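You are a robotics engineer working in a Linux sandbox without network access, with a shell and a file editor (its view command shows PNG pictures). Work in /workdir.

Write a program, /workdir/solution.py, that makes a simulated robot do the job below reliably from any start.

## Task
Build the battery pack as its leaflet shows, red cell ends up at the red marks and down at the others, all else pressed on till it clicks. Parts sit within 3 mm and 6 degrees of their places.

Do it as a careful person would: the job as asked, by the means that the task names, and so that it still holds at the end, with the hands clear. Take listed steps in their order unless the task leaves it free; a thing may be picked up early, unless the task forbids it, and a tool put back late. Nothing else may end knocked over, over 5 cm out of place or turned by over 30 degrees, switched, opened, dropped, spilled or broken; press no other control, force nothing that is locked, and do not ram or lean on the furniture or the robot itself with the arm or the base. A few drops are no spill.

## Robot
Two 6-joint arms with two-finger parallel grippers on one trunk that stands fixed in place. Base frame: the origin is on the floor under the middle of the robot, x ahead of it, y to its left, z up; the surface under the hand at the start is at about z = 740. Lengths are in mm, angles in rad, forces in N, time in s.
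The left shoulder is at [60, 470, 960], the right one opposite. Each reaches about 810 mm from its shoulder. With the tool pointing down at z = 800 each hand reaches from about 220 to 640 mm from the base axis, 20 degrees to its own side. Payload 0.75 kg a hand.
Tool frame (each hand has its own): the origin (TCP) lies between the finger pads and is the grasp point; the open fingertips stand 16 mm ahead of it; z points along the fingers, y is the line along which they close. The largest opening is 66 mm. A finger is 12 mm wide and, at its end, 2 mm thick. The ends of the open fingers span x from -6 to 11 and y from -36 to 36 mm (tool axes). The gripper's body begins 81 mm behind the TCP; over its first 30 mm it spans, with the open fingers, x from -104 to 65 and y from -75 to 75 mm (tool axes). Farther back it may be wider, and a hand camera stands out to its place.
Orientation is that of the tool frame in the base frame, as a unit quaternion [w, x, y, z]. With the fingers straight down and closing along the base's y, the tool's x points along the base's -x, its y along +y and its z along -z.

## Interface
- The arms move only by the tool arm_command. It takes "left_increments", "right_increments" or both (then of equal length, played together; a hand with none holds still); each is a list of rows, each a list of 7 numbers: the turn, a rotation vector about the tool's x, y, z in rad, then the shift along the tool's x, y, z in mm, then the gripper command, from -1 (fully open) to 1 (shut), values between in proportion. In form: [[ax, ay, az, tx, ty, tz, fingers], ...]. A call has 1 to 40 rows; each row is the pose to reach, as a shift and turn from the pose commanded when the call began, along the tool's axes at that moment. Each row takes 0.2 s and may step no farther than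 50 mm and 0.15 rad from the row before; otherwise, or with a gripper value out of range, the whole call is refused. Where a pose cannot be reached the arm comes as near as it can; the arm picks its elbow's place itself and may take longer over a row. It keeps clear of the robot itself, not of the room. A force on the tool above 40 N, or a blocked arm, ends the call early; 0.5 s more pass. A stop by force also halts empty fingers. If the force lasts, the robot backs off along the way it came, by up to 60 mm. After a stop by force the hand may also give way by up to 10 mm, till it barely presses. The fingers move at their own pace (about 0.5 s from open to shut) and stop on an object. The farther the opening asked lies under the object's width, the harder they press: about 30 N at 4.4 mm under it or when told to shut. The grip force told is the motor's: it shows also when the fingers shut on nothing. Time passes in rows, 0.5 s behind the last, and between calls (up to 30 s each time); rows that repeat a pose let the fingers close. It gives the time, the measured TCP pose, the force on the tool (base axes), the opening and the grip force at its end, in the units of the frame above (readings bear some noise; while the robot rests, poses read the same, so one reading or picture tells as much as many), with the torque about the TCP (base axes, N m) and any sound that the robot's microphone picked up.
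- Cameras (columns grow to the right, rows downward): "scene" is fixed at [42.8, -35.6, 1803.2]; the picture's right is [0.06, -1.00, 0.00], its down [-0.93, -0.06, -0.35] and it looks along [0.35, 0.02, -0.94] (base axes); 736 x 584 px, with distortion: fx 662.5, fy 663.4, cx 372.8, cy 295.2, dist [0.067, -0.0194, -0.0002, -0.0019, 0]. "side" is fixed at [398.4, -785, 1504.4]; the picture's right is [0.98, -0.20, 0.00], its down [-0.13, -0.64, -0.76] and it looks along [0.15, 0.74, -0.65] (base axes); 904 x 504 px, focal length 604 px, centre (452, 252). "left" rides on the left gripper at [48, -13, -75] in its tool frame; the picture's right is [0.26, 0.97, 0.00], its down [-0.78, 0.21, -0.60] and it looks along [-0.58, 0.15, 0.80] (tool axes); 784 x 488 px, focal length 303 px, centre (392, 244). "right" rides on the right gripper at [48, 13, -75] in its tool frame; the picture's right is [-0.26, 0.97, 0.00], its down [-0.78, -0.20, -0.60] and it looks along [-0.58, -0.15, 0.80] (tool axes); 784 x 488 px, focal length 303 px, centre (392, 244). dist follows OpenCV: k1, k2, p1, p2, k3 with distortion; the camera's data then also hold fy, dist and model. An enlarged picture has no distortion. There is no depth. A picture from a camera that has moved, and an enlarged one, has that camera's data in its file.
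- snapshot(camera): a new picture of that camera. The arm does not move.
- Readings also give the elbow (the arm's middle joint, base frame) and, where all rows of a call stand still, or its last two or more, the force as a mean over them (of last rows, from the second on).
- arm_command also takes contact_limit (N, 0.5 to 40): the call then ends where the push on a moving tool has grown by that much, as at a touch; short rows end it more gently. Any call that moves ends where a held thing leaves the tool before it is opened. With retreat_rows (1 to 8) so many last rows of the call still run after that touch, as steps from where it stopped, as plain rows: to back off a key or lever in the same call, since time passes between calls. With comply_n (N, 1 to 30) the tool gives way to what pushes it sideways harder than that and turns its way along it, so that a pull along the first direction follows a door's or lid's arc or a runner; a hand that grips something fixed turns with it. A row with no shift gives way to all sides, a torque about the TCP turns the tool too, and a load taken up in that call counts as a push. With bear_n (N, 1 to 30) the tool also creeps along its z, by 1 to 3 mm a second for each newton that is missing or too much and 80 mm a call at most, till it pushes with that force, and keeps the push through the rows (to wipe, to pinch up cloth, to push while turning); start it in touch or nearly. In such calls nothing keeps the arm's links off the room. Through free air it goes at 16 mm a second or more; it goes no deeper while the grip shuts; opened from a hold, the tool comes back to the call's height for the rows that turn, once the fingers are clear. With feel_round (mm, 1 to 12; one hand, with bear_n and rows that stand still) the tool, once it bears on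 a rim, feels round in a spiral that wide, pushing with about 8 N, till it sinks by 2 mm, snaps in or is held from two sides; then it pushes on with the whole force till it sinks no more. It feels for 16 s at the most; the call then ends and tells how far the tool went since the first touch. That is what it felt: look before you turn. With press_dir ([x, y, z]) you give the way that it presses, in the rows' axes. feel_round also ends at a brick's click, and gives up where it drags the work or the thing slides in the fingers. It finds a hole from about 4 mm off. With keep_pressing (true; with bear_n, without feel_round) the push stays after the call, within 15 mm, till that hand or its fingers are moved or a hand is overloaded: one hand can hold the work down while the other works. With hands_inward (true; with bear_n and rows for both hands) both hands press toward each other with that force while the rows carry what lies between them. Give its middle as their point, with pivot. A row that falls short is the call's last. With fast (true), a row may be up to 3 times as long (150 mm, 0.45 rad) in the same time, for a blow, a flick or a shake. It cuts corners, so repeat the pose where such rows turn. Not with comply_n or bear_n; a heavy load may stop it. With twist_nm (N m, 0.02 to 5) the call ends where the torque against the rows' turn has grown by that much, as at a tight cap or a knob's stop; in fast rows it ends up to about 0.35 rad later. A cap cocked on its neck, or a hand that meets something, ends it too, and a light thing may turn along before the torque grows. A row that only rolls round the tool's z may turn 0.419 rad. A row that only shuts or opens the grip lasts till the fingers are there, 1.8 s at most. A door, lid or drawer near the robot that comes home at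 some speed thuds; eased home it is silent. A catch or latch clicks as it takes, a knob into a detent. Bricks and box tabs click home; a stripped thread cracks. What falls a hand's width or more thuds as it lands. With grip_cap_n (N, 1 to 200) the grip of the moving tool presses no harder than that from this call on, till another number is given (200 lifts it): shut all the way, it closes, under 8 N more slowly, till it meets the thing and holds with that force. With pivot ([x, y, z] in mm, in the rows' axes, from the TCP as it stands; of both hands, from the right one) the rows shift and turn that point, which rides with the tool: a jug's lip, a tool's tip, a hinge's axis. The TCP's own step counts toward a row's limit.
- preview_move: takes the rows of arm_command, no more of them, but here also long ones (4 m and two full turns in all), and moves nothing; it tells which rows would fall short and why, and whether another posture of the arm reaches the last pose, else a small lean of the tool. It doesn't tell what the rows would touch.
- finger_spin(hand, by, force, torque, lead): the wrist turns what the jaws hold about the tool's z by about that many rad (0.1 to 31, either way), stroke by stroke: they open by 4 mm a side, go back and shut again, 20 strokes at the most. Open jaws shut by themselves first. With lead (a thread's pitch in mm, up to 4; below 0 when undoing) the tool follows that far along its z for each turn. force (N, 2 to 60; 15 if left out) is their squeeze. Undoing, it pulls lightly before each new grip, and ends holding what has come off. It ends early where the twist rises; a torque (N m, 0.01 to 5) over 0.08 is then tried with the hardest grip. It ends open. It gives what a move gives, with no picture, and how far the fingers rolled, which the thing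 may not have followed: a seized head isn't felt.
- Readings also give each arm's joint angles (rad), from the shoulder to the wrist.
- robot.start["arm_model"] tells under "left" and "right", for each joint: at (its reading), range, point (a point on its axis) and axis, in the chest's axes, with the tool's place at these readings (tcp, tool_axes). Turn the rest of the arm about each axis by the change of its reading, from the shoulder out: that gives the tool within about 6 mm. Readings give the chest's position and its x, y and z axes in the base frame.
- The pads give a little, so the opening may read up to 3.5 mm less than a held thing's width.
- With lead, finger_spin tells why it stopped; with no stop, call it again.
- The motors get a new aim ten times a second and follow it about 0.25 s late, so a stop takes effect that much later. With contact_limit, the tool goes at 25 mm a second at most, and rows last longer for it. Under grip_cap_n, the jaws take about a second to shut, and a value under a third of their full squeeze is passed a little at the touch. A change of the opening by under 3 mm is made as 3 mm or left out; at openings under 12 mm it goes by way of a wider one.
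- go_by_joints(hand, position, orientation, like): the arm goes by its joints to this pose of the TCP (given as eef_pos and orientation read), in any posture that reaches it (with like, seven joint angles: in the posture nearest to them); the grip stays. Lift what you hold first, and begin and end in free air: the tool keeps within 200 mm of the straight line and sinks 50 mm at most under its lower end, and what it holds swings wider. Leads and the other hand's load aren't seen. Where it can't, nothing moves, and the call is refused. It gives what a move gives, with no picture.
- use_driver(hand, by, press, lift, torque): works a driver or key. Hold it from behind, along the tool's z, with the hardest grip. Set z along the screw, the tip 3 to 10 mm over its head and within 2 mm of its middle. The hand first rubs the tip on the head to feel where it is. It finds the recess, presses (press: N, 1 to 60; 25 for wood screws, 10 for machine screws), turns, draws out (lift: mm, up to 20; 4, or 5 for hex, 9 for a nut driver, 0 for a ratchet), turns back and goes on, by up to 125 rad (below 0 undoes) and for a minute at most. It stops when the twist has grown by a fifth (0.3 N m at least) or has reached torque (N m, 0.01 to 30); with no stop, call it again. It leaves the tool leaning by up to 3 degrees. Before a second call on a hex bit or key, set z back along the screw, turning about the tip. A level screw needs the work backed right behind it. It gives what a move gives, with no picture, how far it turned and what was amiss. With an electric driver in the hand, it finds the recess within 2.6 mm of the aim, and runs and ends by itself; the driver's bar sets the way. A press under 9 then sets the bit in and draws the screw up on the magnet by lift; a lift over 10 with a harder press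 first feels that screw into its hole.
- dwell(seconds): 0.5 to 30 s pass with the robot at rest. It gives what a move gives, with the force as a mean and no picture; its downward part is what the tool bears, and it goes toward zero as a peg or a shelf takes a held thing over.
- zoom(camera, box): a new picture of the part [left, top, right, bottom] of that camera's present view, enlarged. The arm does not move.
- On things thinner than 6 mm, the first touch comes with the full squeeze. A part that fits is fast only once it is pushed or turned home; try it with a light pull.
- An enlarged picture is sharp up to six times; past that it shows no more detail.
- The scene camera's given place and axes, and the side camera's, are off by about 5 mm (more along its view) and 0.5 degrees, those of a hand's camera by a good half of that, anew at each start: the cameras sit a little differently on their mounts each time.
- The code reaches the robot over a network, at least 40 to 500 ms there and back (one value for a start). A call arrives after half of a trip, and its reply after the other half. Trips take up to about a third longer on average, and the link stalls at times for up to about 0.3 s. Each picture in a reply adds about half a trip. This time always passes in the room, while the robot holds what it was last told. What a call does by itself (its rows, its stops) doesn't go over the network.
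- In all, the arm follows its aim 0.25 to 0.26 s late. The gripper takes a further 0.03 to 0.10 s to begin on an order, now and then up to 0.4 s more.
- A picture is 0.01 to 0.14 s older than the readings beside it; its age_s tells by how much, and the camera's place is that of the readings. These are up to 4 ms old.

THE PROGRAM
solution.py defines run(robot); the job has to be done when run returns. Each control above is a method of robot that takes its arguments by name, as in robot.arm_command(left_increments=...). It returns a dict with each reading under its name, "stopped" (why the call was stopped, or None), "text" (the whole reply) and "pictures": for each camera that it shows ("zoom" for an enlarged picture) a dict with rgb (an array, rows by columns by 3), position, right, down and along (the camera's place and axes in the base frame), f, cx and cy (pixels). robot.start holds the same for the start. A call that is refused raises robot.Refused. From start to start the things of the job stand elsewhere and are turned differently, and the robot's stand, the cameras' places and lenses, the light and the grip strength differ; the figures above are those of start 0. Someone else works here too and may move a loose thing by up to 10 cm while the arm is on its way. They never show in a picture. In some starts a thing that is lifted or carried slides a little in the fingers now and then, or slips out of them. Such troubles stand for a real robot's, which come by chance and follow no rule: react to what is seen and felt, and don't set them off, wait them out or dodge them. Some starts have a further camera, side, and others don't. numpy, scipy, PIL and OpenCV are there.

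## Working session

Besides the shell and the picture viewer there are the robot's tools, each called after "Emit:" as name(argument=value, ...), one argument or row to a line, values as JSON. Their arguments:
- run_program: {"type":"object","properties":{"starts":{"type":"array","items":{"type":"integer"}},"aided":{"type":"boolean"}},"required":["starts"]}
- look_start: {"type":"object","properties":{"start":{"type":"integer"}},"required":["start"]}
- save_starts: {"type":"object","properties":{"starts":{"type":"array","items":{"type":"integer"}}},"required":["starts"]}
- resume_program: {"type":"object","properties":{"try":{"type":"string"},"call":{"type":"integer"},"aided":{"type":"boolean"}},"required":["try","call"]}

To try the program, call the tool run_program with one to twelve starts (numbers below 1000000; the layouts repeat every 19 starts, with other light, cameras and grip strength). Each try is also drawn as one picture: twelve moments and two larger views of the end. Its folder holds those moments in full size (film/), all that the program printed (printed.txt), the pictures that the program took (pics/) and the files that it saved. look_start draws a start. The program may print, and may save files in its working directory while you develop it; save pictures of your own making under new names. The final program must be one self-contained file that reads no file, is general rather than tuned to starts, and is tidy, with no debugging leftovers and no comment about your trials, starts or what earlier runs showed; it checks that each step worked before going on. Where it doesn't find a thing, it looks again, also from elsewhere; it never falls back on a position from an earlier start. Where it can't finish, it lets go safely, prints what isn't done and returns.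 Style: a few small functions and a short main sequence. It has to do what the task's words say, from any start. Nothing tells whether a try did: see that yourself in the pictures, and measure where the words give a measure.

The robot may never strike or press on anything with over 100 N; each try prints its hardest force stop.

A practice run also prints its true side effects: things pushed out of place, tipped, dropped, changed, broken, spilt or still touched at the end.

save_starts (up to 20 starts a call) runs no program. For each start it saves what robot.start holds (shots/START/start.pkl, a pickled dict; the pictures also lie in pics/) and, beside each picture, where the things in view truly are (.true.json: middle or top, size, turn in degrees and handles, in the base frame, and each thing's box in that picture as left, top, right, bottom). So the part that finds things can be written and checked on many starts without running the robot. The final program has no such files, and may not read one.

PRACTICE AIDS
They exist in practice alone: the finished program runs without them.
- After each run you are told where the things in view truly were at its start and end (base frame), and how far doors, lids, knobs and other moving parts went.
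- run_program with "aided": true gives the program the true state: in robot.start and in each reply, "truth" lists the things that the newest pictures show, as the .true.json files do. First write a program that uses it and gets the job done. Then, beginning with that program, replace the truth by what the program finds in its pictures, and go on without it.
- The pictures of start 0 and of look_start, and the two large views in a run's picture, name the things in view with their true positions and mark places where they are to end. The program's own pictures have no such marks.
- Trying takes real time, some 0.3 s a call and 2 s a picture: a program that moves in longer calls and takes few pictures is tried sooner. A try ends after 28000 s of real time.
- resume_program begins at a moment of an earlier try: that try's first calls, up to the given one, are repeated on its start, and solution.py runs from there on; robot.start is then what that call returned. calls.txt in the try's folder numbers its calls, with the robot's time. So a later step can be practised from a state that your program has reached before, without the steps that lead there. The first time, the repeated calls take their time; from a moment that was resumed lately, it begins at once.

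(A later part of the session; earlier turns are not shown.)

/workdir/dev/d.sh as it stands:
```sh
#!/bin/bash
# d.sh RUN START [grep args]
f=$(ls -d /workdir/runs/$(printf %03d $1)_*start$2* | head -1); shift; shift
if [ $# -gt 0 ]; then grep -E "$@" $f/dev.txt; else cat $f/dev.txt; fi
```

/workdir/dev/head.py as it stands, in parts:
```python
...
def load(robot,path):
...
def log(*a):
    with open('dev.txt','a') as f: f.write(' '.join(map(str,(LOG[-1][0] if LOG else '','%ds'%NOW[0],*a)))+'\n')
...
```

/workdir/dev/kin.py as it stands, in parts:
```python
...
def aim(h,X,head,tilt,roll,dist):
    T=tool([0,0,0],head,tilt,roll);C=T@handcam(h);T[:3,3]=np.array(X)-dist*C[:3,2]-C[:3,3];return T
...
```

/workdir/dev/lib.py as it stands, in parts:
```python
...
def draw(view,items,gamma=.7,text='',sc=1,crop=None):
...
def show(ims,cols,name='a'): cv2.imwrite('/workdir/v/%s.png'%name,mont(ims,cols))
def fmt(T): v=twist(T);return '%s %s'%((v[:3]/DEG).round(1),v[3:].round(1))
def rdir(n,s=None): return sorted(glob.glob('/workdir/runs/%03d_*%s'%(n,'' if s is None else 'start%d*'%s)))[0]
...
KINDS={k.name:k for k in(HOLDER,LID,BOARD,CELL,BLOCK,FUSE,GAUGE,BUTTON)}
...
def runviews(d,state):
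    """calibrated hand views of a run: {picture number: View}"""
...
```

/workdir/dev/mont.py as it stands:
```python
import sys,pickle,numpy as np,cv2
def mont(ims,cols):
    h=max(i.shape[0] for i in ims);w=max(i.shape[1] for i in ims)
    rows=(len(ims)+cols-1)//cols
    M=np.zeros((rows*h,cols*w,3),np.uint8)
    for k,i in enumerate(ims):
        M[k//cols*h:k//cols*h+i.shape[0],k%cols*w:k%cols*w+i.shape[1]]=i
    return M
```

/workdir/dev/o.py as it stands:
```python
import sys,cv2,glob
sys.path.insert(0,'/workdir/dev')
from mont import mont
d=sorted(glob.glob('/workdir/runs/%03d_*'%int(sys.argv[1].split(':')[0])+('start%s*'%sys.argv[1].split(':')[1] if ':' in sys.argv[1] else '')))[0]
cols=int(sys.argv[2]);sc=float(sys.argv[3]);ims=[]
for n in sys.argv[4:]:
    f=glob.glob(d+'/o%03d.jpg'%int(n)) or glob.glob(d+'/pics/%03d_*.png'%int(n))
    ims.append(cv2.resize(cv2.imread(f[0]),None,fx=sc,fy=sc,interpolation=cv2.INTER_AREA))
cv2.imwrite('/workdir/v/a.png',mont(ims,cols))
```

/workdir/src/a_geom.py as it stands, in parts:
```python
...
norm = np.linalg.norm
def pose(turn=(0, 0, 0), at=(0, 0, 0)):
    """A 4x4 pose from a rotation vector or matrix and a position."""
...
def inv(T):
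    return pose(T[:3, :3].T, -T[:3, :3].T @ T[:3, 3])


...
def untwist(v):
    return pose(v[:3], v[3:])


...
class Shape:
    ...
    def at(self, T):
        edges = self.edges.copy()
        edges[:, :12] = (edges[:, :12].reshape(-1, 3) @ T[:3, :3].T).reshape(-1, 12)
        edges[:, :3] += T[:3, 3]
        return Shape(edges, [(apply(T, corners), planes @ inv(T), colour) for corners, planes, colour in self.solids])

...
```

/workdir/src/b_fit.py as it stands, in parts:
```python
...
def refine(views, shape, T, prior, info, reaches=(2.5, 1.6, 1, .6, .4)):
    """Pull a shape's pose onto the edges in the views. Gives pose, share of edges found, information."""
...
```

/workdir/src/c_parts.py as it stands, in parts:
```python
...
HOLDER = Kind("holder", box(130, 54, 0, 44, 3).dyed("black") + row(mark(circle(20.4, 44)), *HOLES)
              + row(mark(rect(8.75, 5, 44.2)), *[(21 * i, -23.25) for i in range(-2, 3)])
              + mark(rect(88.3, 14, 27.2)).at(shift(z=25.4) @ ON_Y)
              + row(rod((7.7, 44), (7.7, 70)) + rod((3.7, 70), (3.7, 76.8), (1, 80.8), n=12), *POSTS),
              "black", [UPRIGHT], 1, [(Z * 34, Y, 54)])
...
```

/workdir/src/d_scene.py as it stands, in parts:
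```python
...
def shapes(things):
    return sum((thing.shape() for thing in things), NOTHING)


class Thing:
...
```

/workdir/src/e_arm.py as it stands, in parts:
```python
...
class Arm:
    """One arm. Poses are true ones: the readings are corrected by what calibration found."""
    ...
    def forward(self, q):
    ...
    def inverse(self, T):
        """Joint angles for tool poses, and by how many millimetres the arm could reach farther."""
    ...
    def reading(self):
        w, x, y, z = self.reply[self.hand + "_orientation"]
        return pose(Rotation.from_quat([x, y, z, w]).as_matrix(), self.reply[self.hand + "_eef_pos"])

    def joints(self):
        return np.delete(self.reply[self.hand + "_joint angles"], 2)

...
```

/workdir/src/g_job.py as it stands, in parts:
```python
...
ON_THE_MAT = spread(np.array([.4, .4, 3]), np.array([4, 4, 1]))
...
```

```bash
cd /workdir/dev; ./d.sh 26 37 | cut -c1-220 | head -90
```

```text
60 70s CALIBRATED [ 0.4  0.2 -0.3 -1.3 -0.1 -1.1  0.3 -0.   0.  -1.1  3.5  1.1] [ 1.3  0.4 -0.6 -2.7  0.1 -0.4  0.1  0.2  0.2 -1.7 -0.  -7.3] [  0.    0.  -89.8] [512.  -29.4 751. ]
77 70s STOCK holder [  0.    0.  -89.8] [512.  -29.4 751. ] li[355 -54 782] bo[ 468 -220  769] ce[426  39 784] ce[433 209 784] ce[498 140 784] ce[498 189 784] ce[600 238 784] ce[598 126 784] ce[558 286 784] ce[497 285 78
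80 93s   locate cell q0.83 [425.4  38.6 782.7] moved [-0.2 -0.3  5.5 -0.2 -0.5 -1. ] [80]
84 97s    lower 3 [ 0.2 -0.1  0.3] [  0.6   0.7 -27.2] [-1.3, -0.6, 2.7]
93 104s    lower 8 [ 0.1 -0.1 -0.2] [-0.5  0.9  2.4] [-2.8, -4.0, 2.8]
96 108s TAKEN cell right final 7.0 w 18.4 16.8 lean30 head26 camdn tiltY0 [426.  39. 784.] -> lean30 head45 camdn tiltY-0 [501.  13. 788.] tip [ 0.7  3.  15.1]
100 112s   sight q0.69 part [ 2.  -0.8 -0.1 -0.9  0.1  2.5] pack [ 0.2 -0.3  0.  -0.8  0.6  0.6] [98, 100]
104 117s    lower 4 [-0.  -0.1  0.2] [  1.6  -0.3 -51.7] [0.8, 1.6, 3.3]
106 117s   sight q0.84 part [-1.8  1.3 -0.7  0.8 -2.4 -0.1] pack [-0.2  0.2 -0.   0.4 -0.8 -0.9] [105, 106]
113 124s    lower 7 [ 0.5 -0.3 -0.3] [ 1.2  0.9 -0.2] [0.3, 1.5, 2.4]
119 130s   sight q0.85 part [ 0.  -0.1 -0.3 -1.6 -1.   0.8] pack [-0.1  0.6  0.5 -1.1 -0.8  0.6] [118, 119]
119 130s BUILT 1 cell
122 136s   locate cell q0.82 [497.3 138.1 784.5] moved [-0.7 -0.2 -2.3 -0.6 -2.2  0.9] [122]
126 141s    lower 3 [-0.1 -0.2 -0.1] [ -0.1  -1.1 -27.1] [-1.0, 0.0, 2.5]
134 146s    lower 7 [0.4 0.4 0.1] [-0.4  0.5 -0. ] [2.0, 0.0, 2.5]
137 151s TAKEN cell left final 5.5 w 18.4 16.8 lean38 head-89 camdn tiltY0 [498. 140. 784.] -> lean38 head-74 camdn tiltY0 [520.  12. 788.] tip [ 0.4 -3.5 18. ]
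142 155s   sight q0.77 part [ 1.2  1.3 -0.9 -0.8  3.   1.3] pack [ 0.3 -0.9  0.2  0.7  0.4 -0.6] [140, 142]
146 160s    lower 4 [-0.1  0.1  0.1] [  0.9  -0.3 -50.1] [1.6, -1.3, 2.9]
148 160s   sight q0.86 part [-0.2 -0.2  0.9 -0.6 -0.5  0.5] pack [-0.2  0.  -0.1 -0.2 -0.5  0.1] [147, 148]
155 166s    lower 7 [-0.3  0.8 -1.2] [  0.3  -0.6 -20.6] [1.8, -1.5, 3.7]
161 172s   sight q0.82 part [-0.9  1.3 -0.2  0.1 -0.  -0.2] pack [ 0.1  0.1  0.1 -0.3  0.1  0. ] [160, 161]
161 172s BUILT 2 cell
164 177s   locate cell q0.87 [595.5 124.1 784.1] moved [-0.2 -0.2 -5.8 -2.1 -1.7  0.5] [164]
168 181s    lower 3 [-0.2 -0.1 -0.1] [ -0.4  -0.9 -26.5] [-1.3, 1.2, 2.3]
176 187s    lower 7 [ 0.  -0.1  0. ] [ 0.8 -0.3 -0.1] [-3.9, 1.4, 3.2]
179 191s TAKEN cell left final 6.8 w 18.4 16.8 lean30 head-50 camdn tiltY-0 [598. 126. 784.] -> lean30 head-59 camdn tiltY-0 [500. -30. 788.] tip [-0.5 -2.4 17.7]
184 196s   sight q0.67 part [-0.  -0.3 -0.   1.3  0.6  0.3] pack [-0.1  0.  -0.   2.1  1.2 -0.5] [182, 184]
188 201s    lower 4 [ 0.1  0.3 -0.2] [ -0.3   0.1 -51.2] [1.6, -1.6, 2.1]
190 201s   sight q0.86 part [ 0.1  0.2 -0.1 -2.2 -1.8 -0.2] pack [-0.   0.  -0.1 -1.9 -1.3 -0.1] [189, 190]
202 212s    lower 12 [-0.5 -0.  -0.1] [-0.2  0.3 -0. ] [1.4, -1.8, 3.6]
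208 217s   sight q0.86 part [-0.2 -0.2 -0.4 -0.2 -0.3  0.2] pack [ 0.2  0.2 -0.2  0.  -0.2  0.2] [207, 208]
208 217s BUILT 3 cell
211 223s   locate cell q0.92 [496.7 186.5 783.7] moved [-0.9  0.6 -0.1 -1.1 -2.3  0.1] [211]
215 228s    lower 3 [ 0.1 -0.  -0.2] [ -0.6  -0.5 -27.8] [2.5, -0.1, 3.8]
223 233s    lower 7 [ 0.3  0.1 -0.1] [-0.3  0.3 -0.1] [1.5, -0.2, 2.6]
226 238s TAKEN cell left final 5.4 w 18.4 16.8 lean37 head-101 camup tiltY-0 [498. 189. 784.] -> lean38 head-59 camup tiltY-0 [521. -30. 788.] tip [-0.7  3.2 18.1]
231 243s   sight q0.70 part [-0.6  0.9 -0.5  0.4  0.8  0.3] pack [-0.5 -0.3  0.2  0.1  0.7 -0.1] [229, 231]
235 247s    lower 4 [-0.1  0.1  0.1] [  0.9   0.8 -50.8] [0.9, -1.3, 2.2]
237 247s   sight q0.88 part [ 1.2 -0.3 -0.9 -1.   0.3 -0.1] pack [ 0.3  0.1 -0.1 -0.4 -0.  -0. ] [236, 237]
248 257s    lower 11 [ 0.1 -0.  -0.3] [ -0.1  -0.3 -16.3] [0.9, -1.4, 2.3]
254 263s   sight q0.89 part [-0.8 -0.6 -0.1  0.9 -1.1 -1. ] pack [-0.1 -0.1  0.1  0.2  0.1  0.6] [253, 254]
254 263s BUILT 4 cell
257 270s   locate cell q0.90 [598.9 235.  785. ] moved [-0.2 -0.4 -5.  -1.4 -2.6  1.4] [257]
261 274s    lower 3 [0.  0.1 0.1] [  0.4  -0.7 -28.1] [1.4, 0.5, 3.0]
269 280s    lower 7 [ 0.8 -0.3 -0.5] [0.7 0.2 0.7] [-4.4, 0.9, 2.5]
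272 285s TAKEN cell left final 6.2 w 18.4 16.8 lean38 head-57 camdn tiltY-0 [600. 238. 784.] -> lean38 head-59 camdn tiltY-0 [501. -72. 788.] tip [ 1.1 -3.7 17.5]
276 289s   sight q0.78 part [-0.3 -0.3 -1.7  1.4  2.2  1.8] pack [ 0.1  0.  -0.1  1.1 -0.1 -1.6] [274, 276]
280 293s    lower 4 [ 0.  -0.1 -0.4] [  0.4   0.2 -50. ] [1.4, -1.0, 2.4]
282 293s   sight q0.86 part [ 0.1  0.3 -0.6 -1.2 -1.6 -0.3] pack [ 0.   0.1  0.  -1.  -0.1  0.7] [281, 282]
290 301s    lower 8 [-0.6 -0.1  0.1] [-0.4 -0.5 -2.2] [0.7, -1.7, 2.5]
296 307s   sight q0.81 part [ 0.2 -0.4 -0.7 -0.6  0.5  0.4] pack [ 0.1  1.   0.2 -1.3  0.2  1. ] [295, 296]
296 307s BUILT 5 cell
299 312s   locate cell q0.86 [433.  207.4 784.1] moved [-0.2  0.1  5.6 -0.1 -2.   0.5] [299]
303 317s    lower 3 [-0.3  0.2  0.1] [  0.1  -0.2 -27.5] [2.3, 0.3, 1.7]
311 323s    lower 7 [-0.1  0.3 -0.5] [ 0.6 -0.1  1.1] [-1.6, 0.9, 2.1]
314 327s TAKEN cell left final 3.8 w 18.4 17.0 lean45 head-78 camup tiltY0 [433. 209. 784.] -> lean45 head-74 camup tiltY0 [520. -72. 788.] tip [-1.  -1.1 19. ]
318 332s   sight q0.86 part [ 0.3 -0.9 -0.8 -1.2 -0.1 -1.6] pack [-0.5 -0.9  0.1  0.3  0.8 -2.1] [316, 318]
322 336s    lower 4 [-0.2 -0.  -0.1] [ -0.4  -1.2 -50. ] [0.1, 0.2, 2.1]
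324 336s sight SETBACK the holder is not where it was
324 336s insert SETBACK the holder is not where it was
324 336s fit SETBACK the holder is not where it was
343 356s    lower 14 [ 1.4  0.4 -0.8] [-2.3  2.8 -1.9] [-8.1, 3.9, 17.0]
347 362s LAID cell [435.6 206.1 783.6]
365 364s STOCK holder [ -0.2  -0.4 -89. ] [509.9 -30.9 751.3] li[355 -54 782] bo[ 468 -220  769] ce[434 209 784] ce[558 286 784] ce[497 285 784] ce[558 189 784] ce[558  92 784] te[330 131 766] fu[ 368 -136  756] ga[605 1
367 379s   locate cell q0.85 [434.2 207.2 784.2] moved [-0.3  0.2 -0.8  0.2 -2.   0.7] [367]
371 384s    lower 3 [-0.  -0.2  0.1] [  1.7   0.4 -25.9] [-0.4, 0.2, 2.8]
379 389s    lower 7 [ 0.4 -0.5 -0.1] [ 1.5 -0.4  0.6] [-3.0, 0.5, 4.0]
382 394s TAKEN cell left final 4.2 w 18.4 17.0 lean45 head-80 camup tiltY0 [434. 209. 784.] -> lean46 head-74 camup tiltY0 [521. -73. 788.] tip [-0.8 -3.4 17.9]
386 399s sight SETBACK the holder is not where it was
386 399s insert SETBACK the holder is not where it was
386 399s fit SETBACK the holder is not where it was
403 416s    lower 14 [ 0.7  0.3 -0.7] [-2.3  2.7 -1.8] [-7.7, 4.3, 17.6]
407 422s LAID cell [436.4 206.3 783.6]
425 424s STOCK holder [ -0.2  -0.4 -89. ] [509.9 -30.9 751.3] li[355 -54 782] bo[ 468 -220  769] ce[435 209 784] ce[558 286 784] ce[497 285 784] ce[558 189 784] ce[558  92 784] te[330 131 766] fu[ 368 -136  756] ga[605 1
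427 440s   locate cell q0.82 [434.8 207.4 784.2] moved [-0.3  0.2  0.1 -0.  -2.1  0.7] [427]
431 444s    lower 3 [0.2 0.2 0.2] [  1.2   0.8 -29.4] [1.7, 0.6, 2.1]
440 451s    lower 8 [-0.3 -0.3 -0.5] [ 0.4 -0.1  1.5] [-2.3, 0.2, 2.6]
443 455s TAKEN cell left final 4.2 w 18.4 16.8 lean45 head-79 camup tiltY0 [435. 209. 784.] -> lean45 head-74 camup tiltY0 [521. -73. 788.] tip [-0.4 -3.4 16.9]
447 460s sight SETBACK the holder is not where it was
447 460s insert SETBACK the holder is not where it was
447 460s fit SETBACK the holder is not where it was
463 476s    lower 13 [ 0.5  0.3 -0.6] [-2.4  0.8 -1.8] [-4.5, 4.4, 13.9]
467 482s LAID cell [437.3 208.4 783.6]
485 485s STOCK holder [ -0.2  -0.4 -89. ] [509.9 -30.9 751.3] li[355 -54 782] bo[ 468 -220  769] ce[437 210 784] ce[560  93 784] ce[558 286 784] ce[497 285 784] ce[558 189 784] te[330 131 766] fu[ 368 -136  756] ga[605 1
487 499s   locate cell q0.84 [436.8 208.  784.2] moved [-0.2  0.2  0.4  0.1 -2.   0.7] [487]
491 504s    lower 3 [-0.  -0.1  0.1] [  2.2   0.  -25.9] [-0.2, -0.1, 2.7]
499 510s    lower 7 [-0.1 -0.6  0. ] [ 1.2 -0.3  0.3] [-2.7, 1.8, 3.5]
502 514s TAKEN cell left final 4.2 w 18.4 16.8 lean45 head-80 camup tiltY0 [437. 210. 784.] -> lean45 head-74 camup tiltY0 [521. -73. 788.] tip [ 0.  -3.8 18.2]
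506 519s sight SETBACK the holder is not where it was
506 519s insert SETBACK the holder is not where it was
```

```bash
cd /workdir/dev; cat > r1.py <<'E'
from lib import *
d=rdir(26,37);S=pickle.load(open(d+'/state314.pkl','rb'));V=runviews(d,d+'/state314.pkl')
up=lambda ts:[Thing(KINDS[n],T) for n,T in ts]
H=Thing(HOLDER,S['holder']);built=up(S['built'])
pack=shapes([H]+built).at(inv(H.T))
ims=[]
for m in (316,318,323,324):
    v=V[m];T,q,_=refine([v],pack,H.T,H.T,ON_THE_MAT);print(m,q,fmt(T),refine([v],HOLDER.shape,H.T,H.T,ON_THE_MAT)[1])
    ims.append(draw(v,[(pack,T)],text=str(m),sc=.8))
show(ims,2)
E
python r1.py
```

```text
316 0.7492235484556647 [  0.1   0.2 -89.4] [510.  -30.6 751.7] 0.537827285440778
318 0.6433172811097164 [ -0.7   0.6 -86.9] [510.1 -29.9 751.8] 0.46997567556292824
323 0.7461853875492799 [ -0.    0.5 -89.3] [509.9 -30.7 751.3] 0.5209701686791215
324 0.5007147645901123 [ -0.8   0.9 -87.9] [509.4 -30.2 752.1] 0.5464777349286556
```

View /workdir/v/a.png

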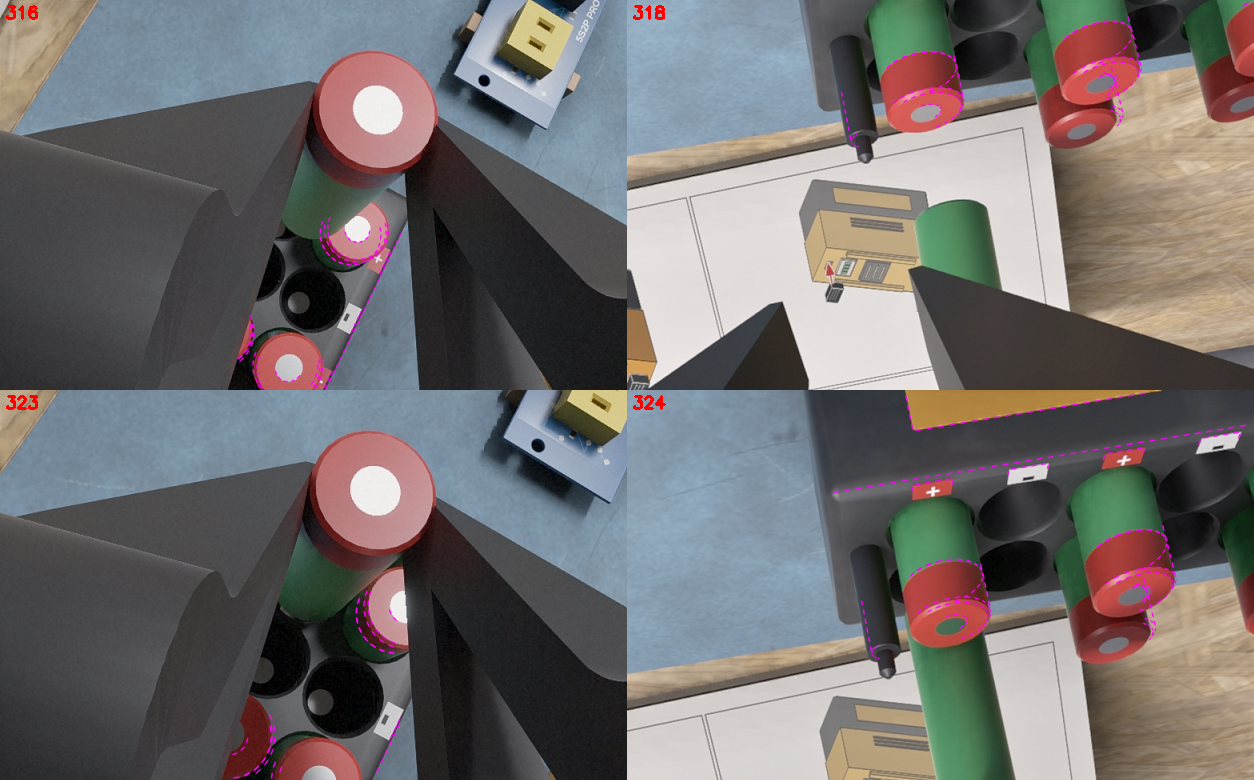

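```bash
cd /workdir/dev; python - <<'E'
import pickle,glob,numpy as np
d=glob.glob('/workdir/runs/026_start37')[0]
for f in sorted(glob.glob(d+'/state*.pkl'),key=lambda f:int(f.split('state')[1][:-4]))[:8]:
    T=pickle.load(open(f,'rb'))['holder'];print(f[-12:],abs(T[:3,:3]@T[:3,:3].T-np.eye(3)).max())
E
./d.sh 26 32 | cut -c1-200 | sed -n '1,200p' | grep -n -B14 -m1 "not in its place"; echo; ./d.sh 26 35 | cut -c1-200 | sed -n '1,62p'
```

```text
/state77.pkl 2.220446049250313e-16
/state96.pkl 2.220446049250313e-16
state137.pkl 4.796163466380676e-14
state179.pkl 3.487787836320422e-11
state226.pkl 2.5424612082325382e-08
state272.pkl 1.8615565982482707e-05
state314.pkl 0.013395789010650416
state365.pkl 0.11225073470474356
28-187 226s    lower 4 [-0.1 -0.2 -0.2] [  0.6  -1.5 -47.7] [-5.2, 6.2, 0.7]
29-189 226s   sight q0.79 part [ 0.4  0.5  1.4 -0.3 -0.4 -1.2] pack [ 0.  -0.  -0.1 -0.1 -0.7 -1.2] [188, 189]
30-200 238s    lower 11 [0.1 0.2 0.4] [-0.1  0.2 -0.2] [3.7, -3.7, 2.0]
31-206 244s   sight q0.85 part [-0.8 -0.1 -0.2  0.8  0.2  1.3] pack [-0.2  0.2  0.1  0.4  0.3  1.5] [205, 206]
32-206 244s BUILT 3 cell
33-209 250s   locate cell q0.79 [392.5 144.7 784. ] moved [ 0.2  0.9 -5.7  0.6  2.2  0.5] [209]
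34-212 254s    lower 2 [ 0.2 -0.1 -0.1] [  2.8   1.2 -26.6] [0.8, 2.5, 2.3]
35-220 261s    lower 7 [ 0.2 -0.2 -0. ] [0.9 0.4 0.6] [1.0, 4.2, 2.5]
36-223 266s TAKEN cell right final 5.9 w 18.4 16.8 lean38 head57 camdn tiltY-0 [392. 142. 783.] -> lean37 head0 camdn tiltY-0 [515. -25. 788.] tip [-0.  -2.  16.4]
37-228 271s   sight q0.80 part [ 0.6 -0.4  1.1 -2.   0.4  1.3] pack [-0.3 -0.3  0.3 -0.2 -0.3  1.2] [226, 228]
38-231 275s    lower 3 [0.1 0.4 0.1] [ -0.   -1.5 -51.8] [0.1, 2.3, 3.4]
39-233 275s   sight q0.80 part [ 0.2  0.5  1.8  1.4 -0.5  0. ] pack [ 0.1  0.1 -0.  -0.3 -0.6 -0.8] [232, 233]
40-242 285s    lower 9 [-0.3  0.1 -0.4] [-1.5 -1.4 -7.4] [0.7, 1.5, 3.5]
41-248 292s   sight q0.73 part [-0.5  0.7  0.1  2.4 -0.2 -1.3] pack [0.  0.1 0.4 1.3 1.5 0.2] [247, 248]
42:248 292s confirm SETBACK the cell is not in its place

56 70s CALIBRATED [-0.1  0.1 -0.1  1.1 -0.5  0.2 -0.2  0.2  0.1  0.1 -0.9 -3.5] [ 0.9  0.4 -0.3 -2.8  0.5  0.   0.4 -0.   0.  -2.   1.1  3.1] [  0.   0. -90.] [510.3 -32.6 751. ]
69 70s STOCK holder [  0.   0. -90.] [510.3 -32.6 751. ] li[ 596 -259  782] bo[ 466 -224  770] ce[430 217 784] ce[456 120 784] ce[498 186 784] ce[384  50 784] ce[558 137 784] ce[588 237 784] ce[560 28
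72 96s   locate cell q0.77 [382.9  49.4 782.6] moved [-0.7 -0.3  0.4 -1.2 -0.2 -1.1] [72]
76 101s    lower 3 [ 0.1 -0.2 -0.2] [  2.2  -0.8 -25. ] [-1.8, -2.8, 2.7]
84 107s    lower 7 [ 0.2 -0.2 -0.2] [0.7 0.8 1.8] [-3.4, -5.8, 3.2]
87 111s TAKEN cell right final 7.0 w 18.4 17.0 lean30 head12 camup tiltY-0 [384.  50. 784.] -> lean30 head30 camup tiltY0 [500.   9. 788.] tip [ 0.8  1.8 15.7]
91 115s   sight q0.80 part [ 0.4 -2.1 -0.   0.   0.8 -0.4] pack [-0.  -0.1  0.1 -1.   0.   0.2] [89, 91]
95 120s    lower 4 [ 0.2 -0.2 -0.4] [  0.1   0.5 -51.3] [1.5, 1.1, 2.4]
97 120s   sight q0.82 part [-1.2  1.7 -1.2  0.4 -2.3  0.1] pack [-0.   0.  -0.1  0.2 -0.4 -0.3] [96, 97]
109 132s    lower 12 [-0.  -0.5 -0.4] [ 7.9 -4.3 -0. ] [0.9, 0.9, 3.0]
115 138s   sight q0.77 part [-1.4 -6.4  0.  -4.7  3.3  2.6] pack [ 0.1 -0.5  2.4 -3.1  4.1  0.4] [114, 115]
115 138s confirm SETBACK the cell is not in its place
115 138s insert SETBACK the cell is not in its place
115 138s fit SETBACK the cell is not in its place
130 144s STOCK holder [  0.5  -0.4 -87.5] [506.8 -28.9 751.3] li[ 596 -258  782] bo[ 466 -224  770] ce[430 217 784] ce[456 120 784] ce[498 186 784] ce[558 137 784] ce[588 237 784] ce[499 284 784] ce[5
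132 160s   locate cell q0.87 [495.9 183.1 783.4] moved [-0.5  0.9 -0.5 -1.9 -2.6 -0.2] [132]
136 165s    lower 3 [-0.1  0.3  0.1] [  0.5  -0.7 -27.7] [2.2, -0.2, 2.4]
142 169s    lower 5 [-0.7 -0.4 -0. ] [ 1.4 -0.5  0.3] [-5.6, 1.0, 1.9]
145 174s TAKEN cell left final 6.8 w 18.4 17.0 lean36 head-123 camup tiltY0 [498. 186. 784.] -> lean37 head2 camup tiltY0 [495.  13. 788.] tip [ 0.2 -3.1 17.4]
146 176s refused go_by_joints it found no way there; nothing moved
151 181s   sight q0.84 part [ 0.1  0.2  0.9 -1.3  0.5 -1.3] pack [-0.3  0.7 -0.1 -2.3  0.7 -0.3] [150, 152]
153 185s    lower 2 [-0.2  0.8  0.7] [ -1.4   0.9 -65.2] [-0.1, -0.4, 11.9]
155 185s   sight q0.82 part [ 0.1  0.8 -0.1 -0.5 -0.2 -0. ] pack [-0.  -0.1 -0.   0.3 -0.1 -0. ] [155, 156]
156 187s    lower 1 [0.5 0.5 0.3] [ -2.9   2.1 -65. ] [0.0, -3.0, 15.2]
160 189s   sight q0.78 part [ 0.4  1.5  0.7 -0.7  0.5 -1. ] pack [ 0.1  0.1 -0.1  0.   0.1 -0.3] [160, 161]
162 192s    lower 2 [0.7 1.  0.5] [ -1.6   3.2 -64.4] [3.1, -4.2, 13.1]
164 192s   sight q0.78 part [-0.8 -0.1  1.   0.1 -0.3  1.1] pack [-0.  -0.3  0.   0.1  0.2  0.2] [164, 165]
165 194s    lower 1 [ 0.8  0.6 -0.3] [ -0.8   2.4 -65.3] [-1.4, 2.6, 13.6]
171 198s   sight q0.76 part [-0.8 -0.5 -0.2  0.1 -0.6  0.4] pack [ 0.   0.1 -0.  -0.6  0.3  0.3] [169, 170, 172]
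172 201s    lower 1 [0.8 1.  0.1] [ -1.5   2.9 -65.4] [-2.4, 4.6, 6.1]
176 203s   sight q0.77 part [ 0.1  0.  -0.1  0.  -0.   0.1] pack [ 0.  -0.  -0.1  0.2  0.2  0.1] [174, 175, 177]
177 205s    lower 1 [0.4 0.8 0.4] [ -1.5   3.2 -64.9] [-6.9, 9.4, 11.6]
183 210s   sight q0.76 part [-0.1  0.2  1.3 -0.1  0.1  0. ] pack [-0.   0.2  0.  -0.2 -0.2 -0.1] [181, 182, 184]
184 212s    lower 1 [0.8 1.3 0.1] [ -3.1   5.6 -65.4] [4.6, -7.4, 7.9]
188 214s   sight q0.76 part [0.1 0.1 0.8 0.2 0.1 0.2] pack [ 0.  -0.1 -0.   0.2  0.1  0.1] [186, 187, 189]
189 216s    lower 1 [1.1 0.8 0.5] [ -1.6   4.  -65.3] [7.3, -11.5, 12.0]
195 221s   sight q0.76 part [-0.2 -0.1  1.2 -0.1 -0.3 -0.2] pack [ 0.  -0.   0.  -0.4  0.2 -0.2] [193, 194, 196]
196 223s    lower 1 [1.1 1.1 0.2] [ -2.2   5.8 -65.7] [-3.7, 6.7, 7.0]
200 225s   sight q0.75 part [ 0.2  0.1  0.7 -0.   0.4 -0.2] pack [-0.   0.1 -0.   0.1  0.3  0.1] [198, 199, 201]
201 228s    lower 1 [0.6 1.  0.3] [ -2.    5.1 -65.2] [6.0, -10.5, 11.9]
207 232s   sight q0.77 part [-0.2  0.   0.7  0.1 -0.2  0.1] pack [-0.   0.   0.  -0.2  0.1 -0.2] [205, 206, 208]
208 234s    lower 1 [0.8 1.3 0.3] [ -2.5   5.8 -65.7] [0.4, 1.0, 6.9]
212 237s   sight q0.76 part [ 0.1  0.2  1.5 -0.3 -0.3 -0.5] pack [-0.  -0.   0.  -0.1 -0.  -0.3] [210, 211, 213]
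213 239s    lower 1 [0.7 0.7 0.4] [ -1.2   6.1 -65.3] [7.1, -11.1, 9.5]
215 241s insert SETBACK the cell does not go in
215 241s fit SETBACK the cell does not go in
216 243s refused go_by_joints it found no way there; nothing moved
226 255s    lower 6 [ 0.7  0.1 -0.5] [  0.1   3.5 -18.8] [-8.5, 3.6, 17.4]
230 261s LAID cell [497.7 182.  783.7]
244 263s STOCK holder [ -0.2  -0.1 -87.7] [503.5 -27.3 750.2] li[ 596 -258  782] bo[ 466 -223  770] ce[430 217 784] ce[558 137 784] ce[456 120 784] ce[588 237 784] ce[484 158 761] ce[499 284 784] ce[5
246 279s   locate cell q0.77 [429.4 214.7 783.9] moved [-0.3  0.2 -0.9 -0.1 -2.1  0.3] [248]
250 283s    lower 3 [ 0.2  0.1 -0.3] [ -0.2  -0.2 -27.4] [1.7, 1.0, 2.9]
259 290s    lower 8 [-0.4 -0.2 -0. ] [ 1.4 -0.7  1.3] [-1.9, -0.5, 3.4]
262 295s TAKEN cell left final 6.9 w 18.4 17.0 lean44 head-80 camdn tiltY-0 [430. 217. 784.] -> lean45 head-13 camdn tiltY-0 [491.  14. 788.] tip [-1.  -2.9 17.4]
267 301s sight SETBACK the holder is not where it was
267 301s insert SETBACK the holder is not where it was
267 301s fit SETBACK the holder is not where it was
285 321s    lower 14 [ 0.2  0.5 -0.4] [-1.1  0.9 -1.5] [-6.7, 3.7, 16.5]
289 326s LAID cell [430.7 215.8 783.7]
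303 328s STOCK holder [ -0.2  -0.1 -87.7] [503.5 -27.3 750.2] li[ 596 -258  782] bo[ 466 -223  770] ce[430 218 784] ce[558 137 784] ce[456 120 784] ce[588 237 784] ce[484 158 761] ce[560 186 784] ce[5
305 343s   locate cell q0.85 [454.9 119.3 784.5] moved [-0.5  0.2 -4.6 -1.1 -0.4  0.9] [307]
309 347s    lower 3 [-0.1 -0.  -0.4] [ -0.1  -0.5 -28.8] [1.8, -0.4, 3.9]
```

```bash
cd /workdir/dev; awk '$1>=97 && $1<=110' ../runs/026_start35/sink.txt; python g.py 26:35 97 112 2>&1 | cut -c1-200; echo; awk '$1>=233 && $1<=243' ../runs/026_start32/sink.txt; python o.py 26:35 2 .75 96 97 114 115
```

```text
98 [ 1.3 -1.9  0.7] [  0.9   3.1 -51.8] drop 3.9 R F [7.7, 7.8, 3.2] 
99 [ 0.4 -0.   0.3] [ -2.1   3.3 -39.1] drop 0.0  F [3.1, 3.1, 6.5] 
100 [ 0.1  0.  -0.1] [ -2.    2.5 -39.1] drop 0.0  F [4.9, 4.8, 6.3] 
101 [ 0.  -0.  -0.2] [ -2.1   2.  -39. ] drop 0.0  F [-0.5, -1.8, 7.5] 
102 [-0.3 -0.4 -0.3] [ -2.    1.7 -38.9] drop 0.0  F [2.5, 0.2, 6.1] 
103 [-0.5 -0.5 -0.4] [ -1.7   1.4 -38.9] drop 0.0  F [-1.5, -3.4, 6.5] 
104 [-0.7 -0.9 -0.6] [ -1.5   1.3 -38.9] drop 0.0  F [-1.2, -4.7, 6.7] 
105 [-1.  -1.2 -0.5] [ -1.5   1.1 -38.9] drop 0.0 R F [-6.8, -9.7, 1.2] 
106 [0. 0. 0.] [  0.   0. -37.] drop 20.0  F [0.9, 1.4, 3.6] 
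107 [0. 0. 0.] [  0.    0.  -18.5] drop 12.3  F [1.6, 0.6, 5.5] 
108 [0. 0. 0.] [ 0.   0.  -7.8] drop 5.2  F [1.7, 1.6, 2.7] 
109 [0. 0. 0.] [ 0.   0.  -0.6] drop 0.6  F [0.9, 0.9, 3.0] 
97 zoom left 
98 ar r 122.6 at [495.7  -0.3 856.5] dc [ 0  0  0  0  0  0] dq [ 0  0  0  0  0  0] lag [  3 -26   5  -1  -6   5] F [ 8  8  3] w 17.0  R
99 ar r 123.4 at [ 495.7    0.2  856.5] dc [ 0 15  0 14 -5 -9] dq [ -1  -2   5   7  -9 -11] lag [ 5 -9  1  5 -1  8] F [ 3  3  6] w 17.0  R
100 ar r 124.2 at [ 495.9    0.5  856.4] dc [ 0  0  0 12 -3 -8] dq [-1  1 -1  3 -1 -2] lag [ 6 -9  1 17 -1  2] F [ 5  5  6] w 17.0  R
101 ar r 125.2 at [ 496.2    0.5  856.5] dc [ 0  0  0 11 -1 -7] dq [ -4   0   0  15  -2 -11] lag [10 -9  1 10  2  9] F [ 0 -2  8] w 17.0  R
102 ar r 126.0 at [ 496.1    0.6  856.5] dc [ 0  0  0 10 -1 -7] dq [-1 -1  1  7 -1 -5] lag [12 -9  1 15  1  4] F [ 2  0  6] w 17.0  R
103 ar r 126.8 at [ 496.3    0.5  856.6] dc [ 0  0  0  9  0 -6] dq [ -3   0   0  13   0 -12] lag [13 -9  1 13  1  8] F [-2 -3  6] w 17.0  R
104 ar r 127.6 at [ 496.6    0.4  856.7] dc [ 0  0  0  8  0 -5] dq [-3  0 -1 11  0 -5] lag [17 -9  1 11  1  8] F [-1 -5  7] w 17.0  R
105 ar r 128.4 at [ 490.6    5.2  854.5] dc [ 17   2  -1 -52   5  46] dq [ 22   7  -8 -46  13  51] lag [ 11 -10   2   1  -1   6] F [ -7 -10   1] w 17.0  R
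106 ar r 129.6 at [ 487.8    6.5  836.0] dc [  0  27  18  -8 -45  11] dq [  5  22  22 -10 -43  13] lag [  6  -9   4   3 -10   4] F [ 1  1  4] w 17.0  
107 ar r 130.6 at [ 488.0    7.4  825.3] dc [  0  18   8  -5 -26   7] dq [  1  18   3  -5 -23   3] lag [  6  -7   6   4 -10   7] F [ 2  1  6] w 17.0  
108 ar r 131.4 at [ 487.0    6.5  818.2] dc [  0   8   3  -2 -11   3] dq [  0   7  11  -3 -16   7] lag [ 6 -8  1  2 -8  3] F [ 2  2  3] w 17.0  
109 ar r 132.2 at [ 486.8    6.5  817.6] dc [ 0  1  0  0 -1  0] dq [ 0  0  1 -1 -2  1] lag [ 6 -9  1  3 -8  3] F [ 1  1  3] w 17.0  
110 ar r 133.6 at [ 485.1    7.1  815.0] dc [ 0  0  0  0  0  0] dq [ 2  1  7  3 -9  3] lag [ 4 -9 -6  3  3 -2] F [ 1  2  2] w 27.0  
111 ar r 134.6 at [ 484.4    7.0  814.9] dc [ -4 -26  -2  -3  -3   2] dq [ 0  0  0  4  3 -3] lag [  0 -35  -8  -5  -4   3] F [-1 -1 -3] w 27.0  R
112 ar r 136.8 at [ 487.7    8.8  901.0] dc [   0 -100 -134   38  231  -54] dq [   0  -89 -132   26  227  -41] lag [  0 -44 -15   3   4  -5] F [ 1  1 -6] w 27.0  

234 [ 0.  -0.1 -1.8] [ -1.6  -1.7 -52.6] drop 4.2 R F [0.6, 1.2, 1.5] 
235 [-0.2  0.2 -0.1] [ -2.3   1.3 -48.5] drop 2.8  F [1.9, 1.1, 2.0] 
236 [-0.1 -0.   0.1] [ -1.1   2.  -46.2] drop 2.1  F [-3.6, -6.0, 1.7] 
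237 [ 0.1 -0.7  0.1] [  1.6   2.4 -39.2] drop 0.0  F [-3.1, -4.7, 2.5] 
238 [-0.2 -0.6 -0.3] [  2.1   0.2 -39.2] drop 0.0  F [-8.9, -13.2, 0.7] 
239 [-0.1 -0.5 -0.4] [  1.5  -0.7 -38.9] drop 0.0  F [-6.2, -10.6, 0.6] 
240 [ 0.1 -0.3 -0.3] [  0.6   0.1 -38. ] drop 2.0  F [-2.0, -2.5, 2.8] 
241 [0. 0. 0.] [  0.    0.  -36.1] drop 20.0  F [0.2, 2.3, 2.7] 
242 [0. 0. 0.] [  0.    0.  -19.1] drop 12.0  F [0.7, 1.5, 3.5] 
```

View /workdir/v/a.png

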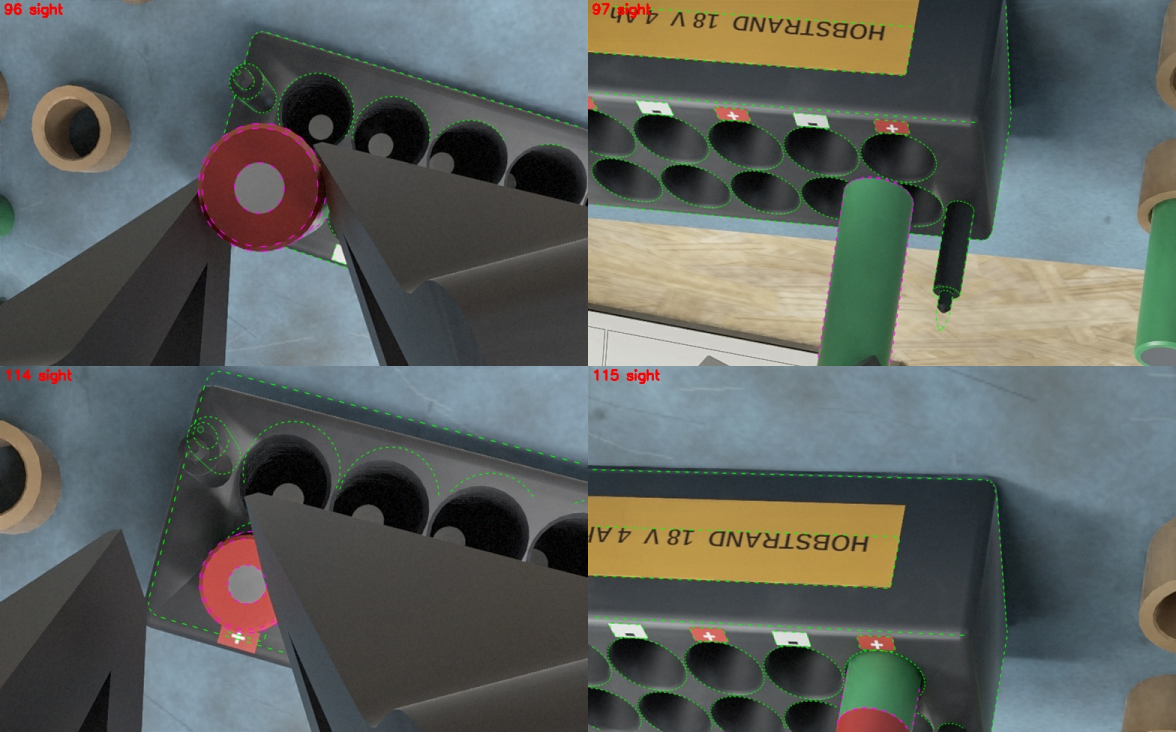

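```bash
cd /workdir/dev; cat opt.py c2.py; cat > r2.py <<'E'
from lib import *
st=pickle.load(open('/workdir/shots/0/start.pkl','rb'));arms={h:Arm(types.SimpleNamespace(start=st),h) for h in('left','right')}
rows=[]
for d in glob.glob('/workdir/runs/026_*'):
    L=pickle.load(open(d+'/log.pkl','rb'));prev=None
    for a in arms.values(): a.reply=st;a.aim=None
    for n,name,k,r,m in L:
        if 'left_width' not in r: continue
        for h,a in arms.items():
            q0=a.joints() if a.aim is not None else None;a.reply=r
            if name=='go_by_joints' and k['hand']==h: w,x,y,z=k['orientation'];a.aim=pose(Rotation.from_quat([x,y,z,w]).as_matrix(),k['position'])
            if name=='arm_command' and h+'_increments' in k and a.aim is not None:
                a.aim=a.aim@untwist(np.array(k[h+'_increments'][-1][:6]))
                if r['stopped']: a.aim=a.reading();continue
                q=a.joints();F=a.forward(q);R=a.reading()
                lag=a.inverse(a.aim)[0]-a.inverse(R)[0]
                rows.append(np.r_[(q-q0)*1e3,lag*1e3,norm(F[:2,3]-a.shoulder[:2]),h=='left',int(d[-2:])])
A=np.array(rows);print(A.shape)
for j in range(6):
    for lo,hi in((-999,-20),(-20,-4),(4,20),(20,999)):
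        s=(A[:,j]>lo)&(A[:,j]<hi);print(j,(lo,hi),s.sum(),np.percentile(A[s,6+j],[5,25,50,75,95]).round(0) if s.sum()>3 else '')
E
python r2.py
```

```text
from par import *
import kin
from scipy.spatial import cKDTree
COUNTS=None;POS=0
def cut2(a,b,n1,n2,crisp):
    global POS
    length=norm(b-a,axis=1)
    if POS>=len(COUNTS): COUNTS.append(np.ceil(length/2.513).astype(int))
    count=COUNTS[POS];POS+=1
    i=np.repeat(np.arange(len(a)),count);t=np.concatenate([(np.arange(n)+.5)/n for n in count])[:,None]
    return np.c_[a[i]+t*(b-a)[i],unit(b-a)[i],n1[i],n2[i],length[i]/count[i],crisp[i]]
cut0=lib.cut
def frozen(f,reset=False):
    global POS,COUNTS
    if reset: COUNTS=[]
    POS=0;lib.cut=cut2;r=f();lib.cut=cut0;return r
def optimise(make,p,fixed,items,reaches=(4,3,2.5,2,1.5,1,.7,.5),psig=3,prior=None,zero=False,step=1):
    """items: list of dict(view,arg,key); poses dict by key"""
    items,poses=items;keys=list(poses);names=[k for k in p if k not in fixed];p=dict(p);p0=dict(p);prior0={k:np.eye(4) for k in poses} if zero else dict(poses)
    for reach in reaches:
        frozen(lambda:make(p,items[0]['arg']),True)
        cache={}
        for a in {it['arg'] for it in items}:
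            s=frozen(lambda:make(p,a));cache[a]=(s,[(frozen(lambda:make({**p,k:p[k]+1e-3},a)).edges[:,:3]-s.edges[:,:3])/1e-3 for k in names])
        n=len(names)+6*len(keys);H=np.zeros((n,n));g=np.zeros(n);qs=[]
        for it in items:
            v=it['view'];s,dP=cache[it['arg']];T=poses[it['key']]
            pts,uv,nr,l=v.edges(s,T)
            if len(pts)<5: continue
            idx=cKDTree(s.edges[:,:3]).query(pts)[1];sc=v.scale(apply(T,pts.mean(0)));px=max(reach*sc,2.5)
            off,cl=v.nearest_edge(uv,nr,l,px);loc=inv(v.T)@T;q=apply(loc,pts)
            grad=np.c_[nr,-(nr*q[:,:2]).sum(1)/q[:,2]]*v.f/q[:,2:]@loc[:3,:3]
            J=np.zeros((len(pts),n));k=len(names)+6*keys.index(it['key'])
            J[:,k:k+6]=np.c_[np.cross(pts,grad),grad]
            for j,d in enumerate(dP): J[:,j]=(d[idx]*grad).sum(1)
            w=cl*l/sc/5/(.4+.1*sc)**2/(1+(off/(.5*px))**2)**2
            H+=J.T@(J*w[:,None]);g+=J.T@(off*w);qs.append((cl*l*np.exp(-(off/(.8+.2*sc))**2)).sum()/l.sum())
        m=len(names);H[:m,:m]+=np.eye(m)/psig**2;g[:m]-=np.array([p[k]-p0[k] for k in names])/psig**2
        for i,k in enumerate(keys):
            I=spread(6,20) if prior is None else prior;sl=slice(m+6*i,m+6*i+6);H[sl,sl]+=I;g[sl]-=I@twist(inv(prior0[k])@poses[k])
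        x=np.linalg.solve(H,g);x/=max(1,abs(x[:m]).max()/step)
        for j,k in enumerate(names): p[k]+=x[j]
        for i,k in enumerate(keys): poses[k]=poses[k]@untwist(x[m+6*i:m+6*i+6])
    sd=np.sqrt(np.diag(np.linalg.inv(H)))
    print(' '.join('%s=%.2f(%.2f)'%(k,p[k],sd[j]) for j,k in enumerate(names)));print(np.round(qs,2))
    return p,poses
def fingers(p,w):
    g=type('P',(),p);s=NOTHING
    for sg,x0,x1,x2,x3 in((1,g.a0,g.a1,g.a2,g.a3),(-1,g.a0,g.a1,g.a2,g.a3)):
        def r(xa,xb,ya,yb,z): return rect(xb-xa,yb-ya,z)+[(xa+xb)/2,sg*(w/2+(ya+yb)/2),0]
        s+=solid(r(x2,x3,g.y2,g.y3,-25),r(x0,x1,g.y0,g.y1,g.z))
    s.edges[s.edges[:,2]<-24.9,6:12]=0;s.edges[:,13]=0
    return s
if __name__=='__main__':
    p=dict(a0=-2,a1=8.5,a2=-14.6,a3=20,y0=0,y1=1.2,y2=3.1,y3=10,z=16)
    items=[];poses={}
    def add(pc,Tc,w,key):
        v=View(pc,Tc);v.size=np.array([784,330 if pc['f']<400 else 420]);items.append(dict(view=v,arg=w,key=key));poses[key]=np.eye(4)
    s0=pickle.load(open('shots/0/start.pkl','rb'));C={h:inv(kin.read(s0,h))@camera_pose(s0['pictures'][h]) for h in kin.SIDE}
    for n,w in((118,66),(121,49.9),(124,32.9),(127,20.1),(131,9.9)): add(pic(5,n),C['right'],w,'r0')
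    for n in(70,94,100,140): add(pic(5,n),C['left'],66,'l0')
    for i in range(1,19):
        s=pickle.load(open(f'shots/{i}/start.pkl','rb'))
        for h in kin.SIDE: add(s['pictures'][h],inv(kin.read(s,h))@camera_pose(s['pictures'][h]),66,h[0]+str(i))
    for it in items[8:]:
        if it['key']=='l0': continue
        sh=frozen(lambda:fingers(p,66),True)
    for k in poses:
        its=[it for it in items if it['key']==k];sh=frozen(lambda:fingers(p,66),True);lib.cut=cut0
        T=sweep(its[0]['view'],sh,[np.eye(4)],8,1)[0][1];lib.cut=cut2;poses[k]=T
    print(np.mean([twist(T) for T in poses.values()],0))
    p,poses=optimise(fingers,p,['y0','z','y1'],(items,poses),reaches=(3,3,3,3,3,2,2,2,2,1.5,1.5,1,1,.7,.5,.5),psig=3,prior=spread(.4,2.5),zero=True)
    for k in list(poses)[:12]: print(k,fmt(poses[k]))
    print(np.std([twist(T) for T in poses.values()],0),np.mean([twist(T) for T in poses.values()],0))
    show([draw(it['view'],[(frozen(lambda:fingers(p,it['arg']),True),poses[it['key']])],gamma=.45,sc=.75) for it in items[0:9:2]+items[9:13]],3)
from opt import *
V=runviews(rdir(15),'/workdir/runs/010_start1/state73.pkl');vs=list(V.values())
def cell(p):
    g=type('P',(),p)
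    return rod((g.d-2*g.c,-g.h/2),(g.d,g.c-g.h/2),(g.d,g.h/2-g.red))+rod((g.dr,g.h/2-g.red),(g.dr,g.h/2-g.cr),(g.dr-2*g.cr,g.h/2))+mark(circle(g.m,g.h/2))
p=dict(d=18.4,dr=18.7,c=.8,cr=.8,h=65.2,red=9,m=7.4)
T0=shift(455.7,17.8,781.7);items=[dict(view=v,arg=0,key=v.m) for v in vs]
s=frozen(lambda:cell(p),True);poses={v.m:refine([v],s,T0,T0,spread(.5,3))[0] for v in vs}
p,poses=optimise(lambda p,a:cell(p),p,['h'],(items,poses),reaches=(1,1,.7,.5,.4,.4),psig=1,step=.3,prior=spread(.5,3))
for v in vs: print(fmt(poses[v.m]))
s=frozen(lambda:cell(p),True);show([draw(v,[(s,poses[v.m])],sc=2,crop=(T0[:3,3],260)) for v in vs],4)
(1441, 15)
0 (-999, -20) 3 
0 (-20, -4) 58 [-6. -4. -2. -1.  3.]
0 (4, 20) 60 [-0.  1.  3.  4.  6.]
0 (20, 999) 5 [ 1.  4.  5.  5. 10.]
1 (-999, -20) 91 [-44. -40. -36. -32. -27.]
1 (-20, -4) 35 [-35. -29. -26. -11.   7.]
1 (4, 20) 511 [-12.  -9.  -6.  -4.  -1.]
1 (20, 999) 250 [-12.  -8.  -6.  -4.  -1.]
2 (-999, -20) 99 [-28. -21. -17. -13.  -8.]
2 (-20, -4) 68 [-21. -15.  -8.  -4.   4.]
2 (4, 20) 284 [-11.  -5.  -1.   2.   9.]
2 (20, 999) 177 [-11.  -3.   1.   4.  10.]
3 (-999, -20) 105 [-13.  -5.  -2.   1.   6.]
3 (-20, -4) 164 [-9. -5.  0.  4.  9.]
3 (4, 20) 330 [-5.  0.  4.  8. 14.]
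3 (20, 999) 193 [-3.  5.  8. 12. 18.]
4 (-999, -20) 326 [-13.  -8.  -4.  -1.   4.]
4 (-20, -4) 426 [-11.  -7.  -3.   0.   5.]
4 (4, 20) 62 [-17.  -6.  -3.   2.   7.]
4 (20, 999) 107 [-2.  2.  4.  7. 11.]
5 (-999, -20) 252 [-13.  -8.  -4.  -1.   5.]
5 (-20, -4) 369 [-11.  -5.  -2.   1.   6.]
5 (4, 20) 140 [-9. -5. -0.  3.  8.]
5 (20, 999) 134 [-3.  0.  3.  6. 11.]
```

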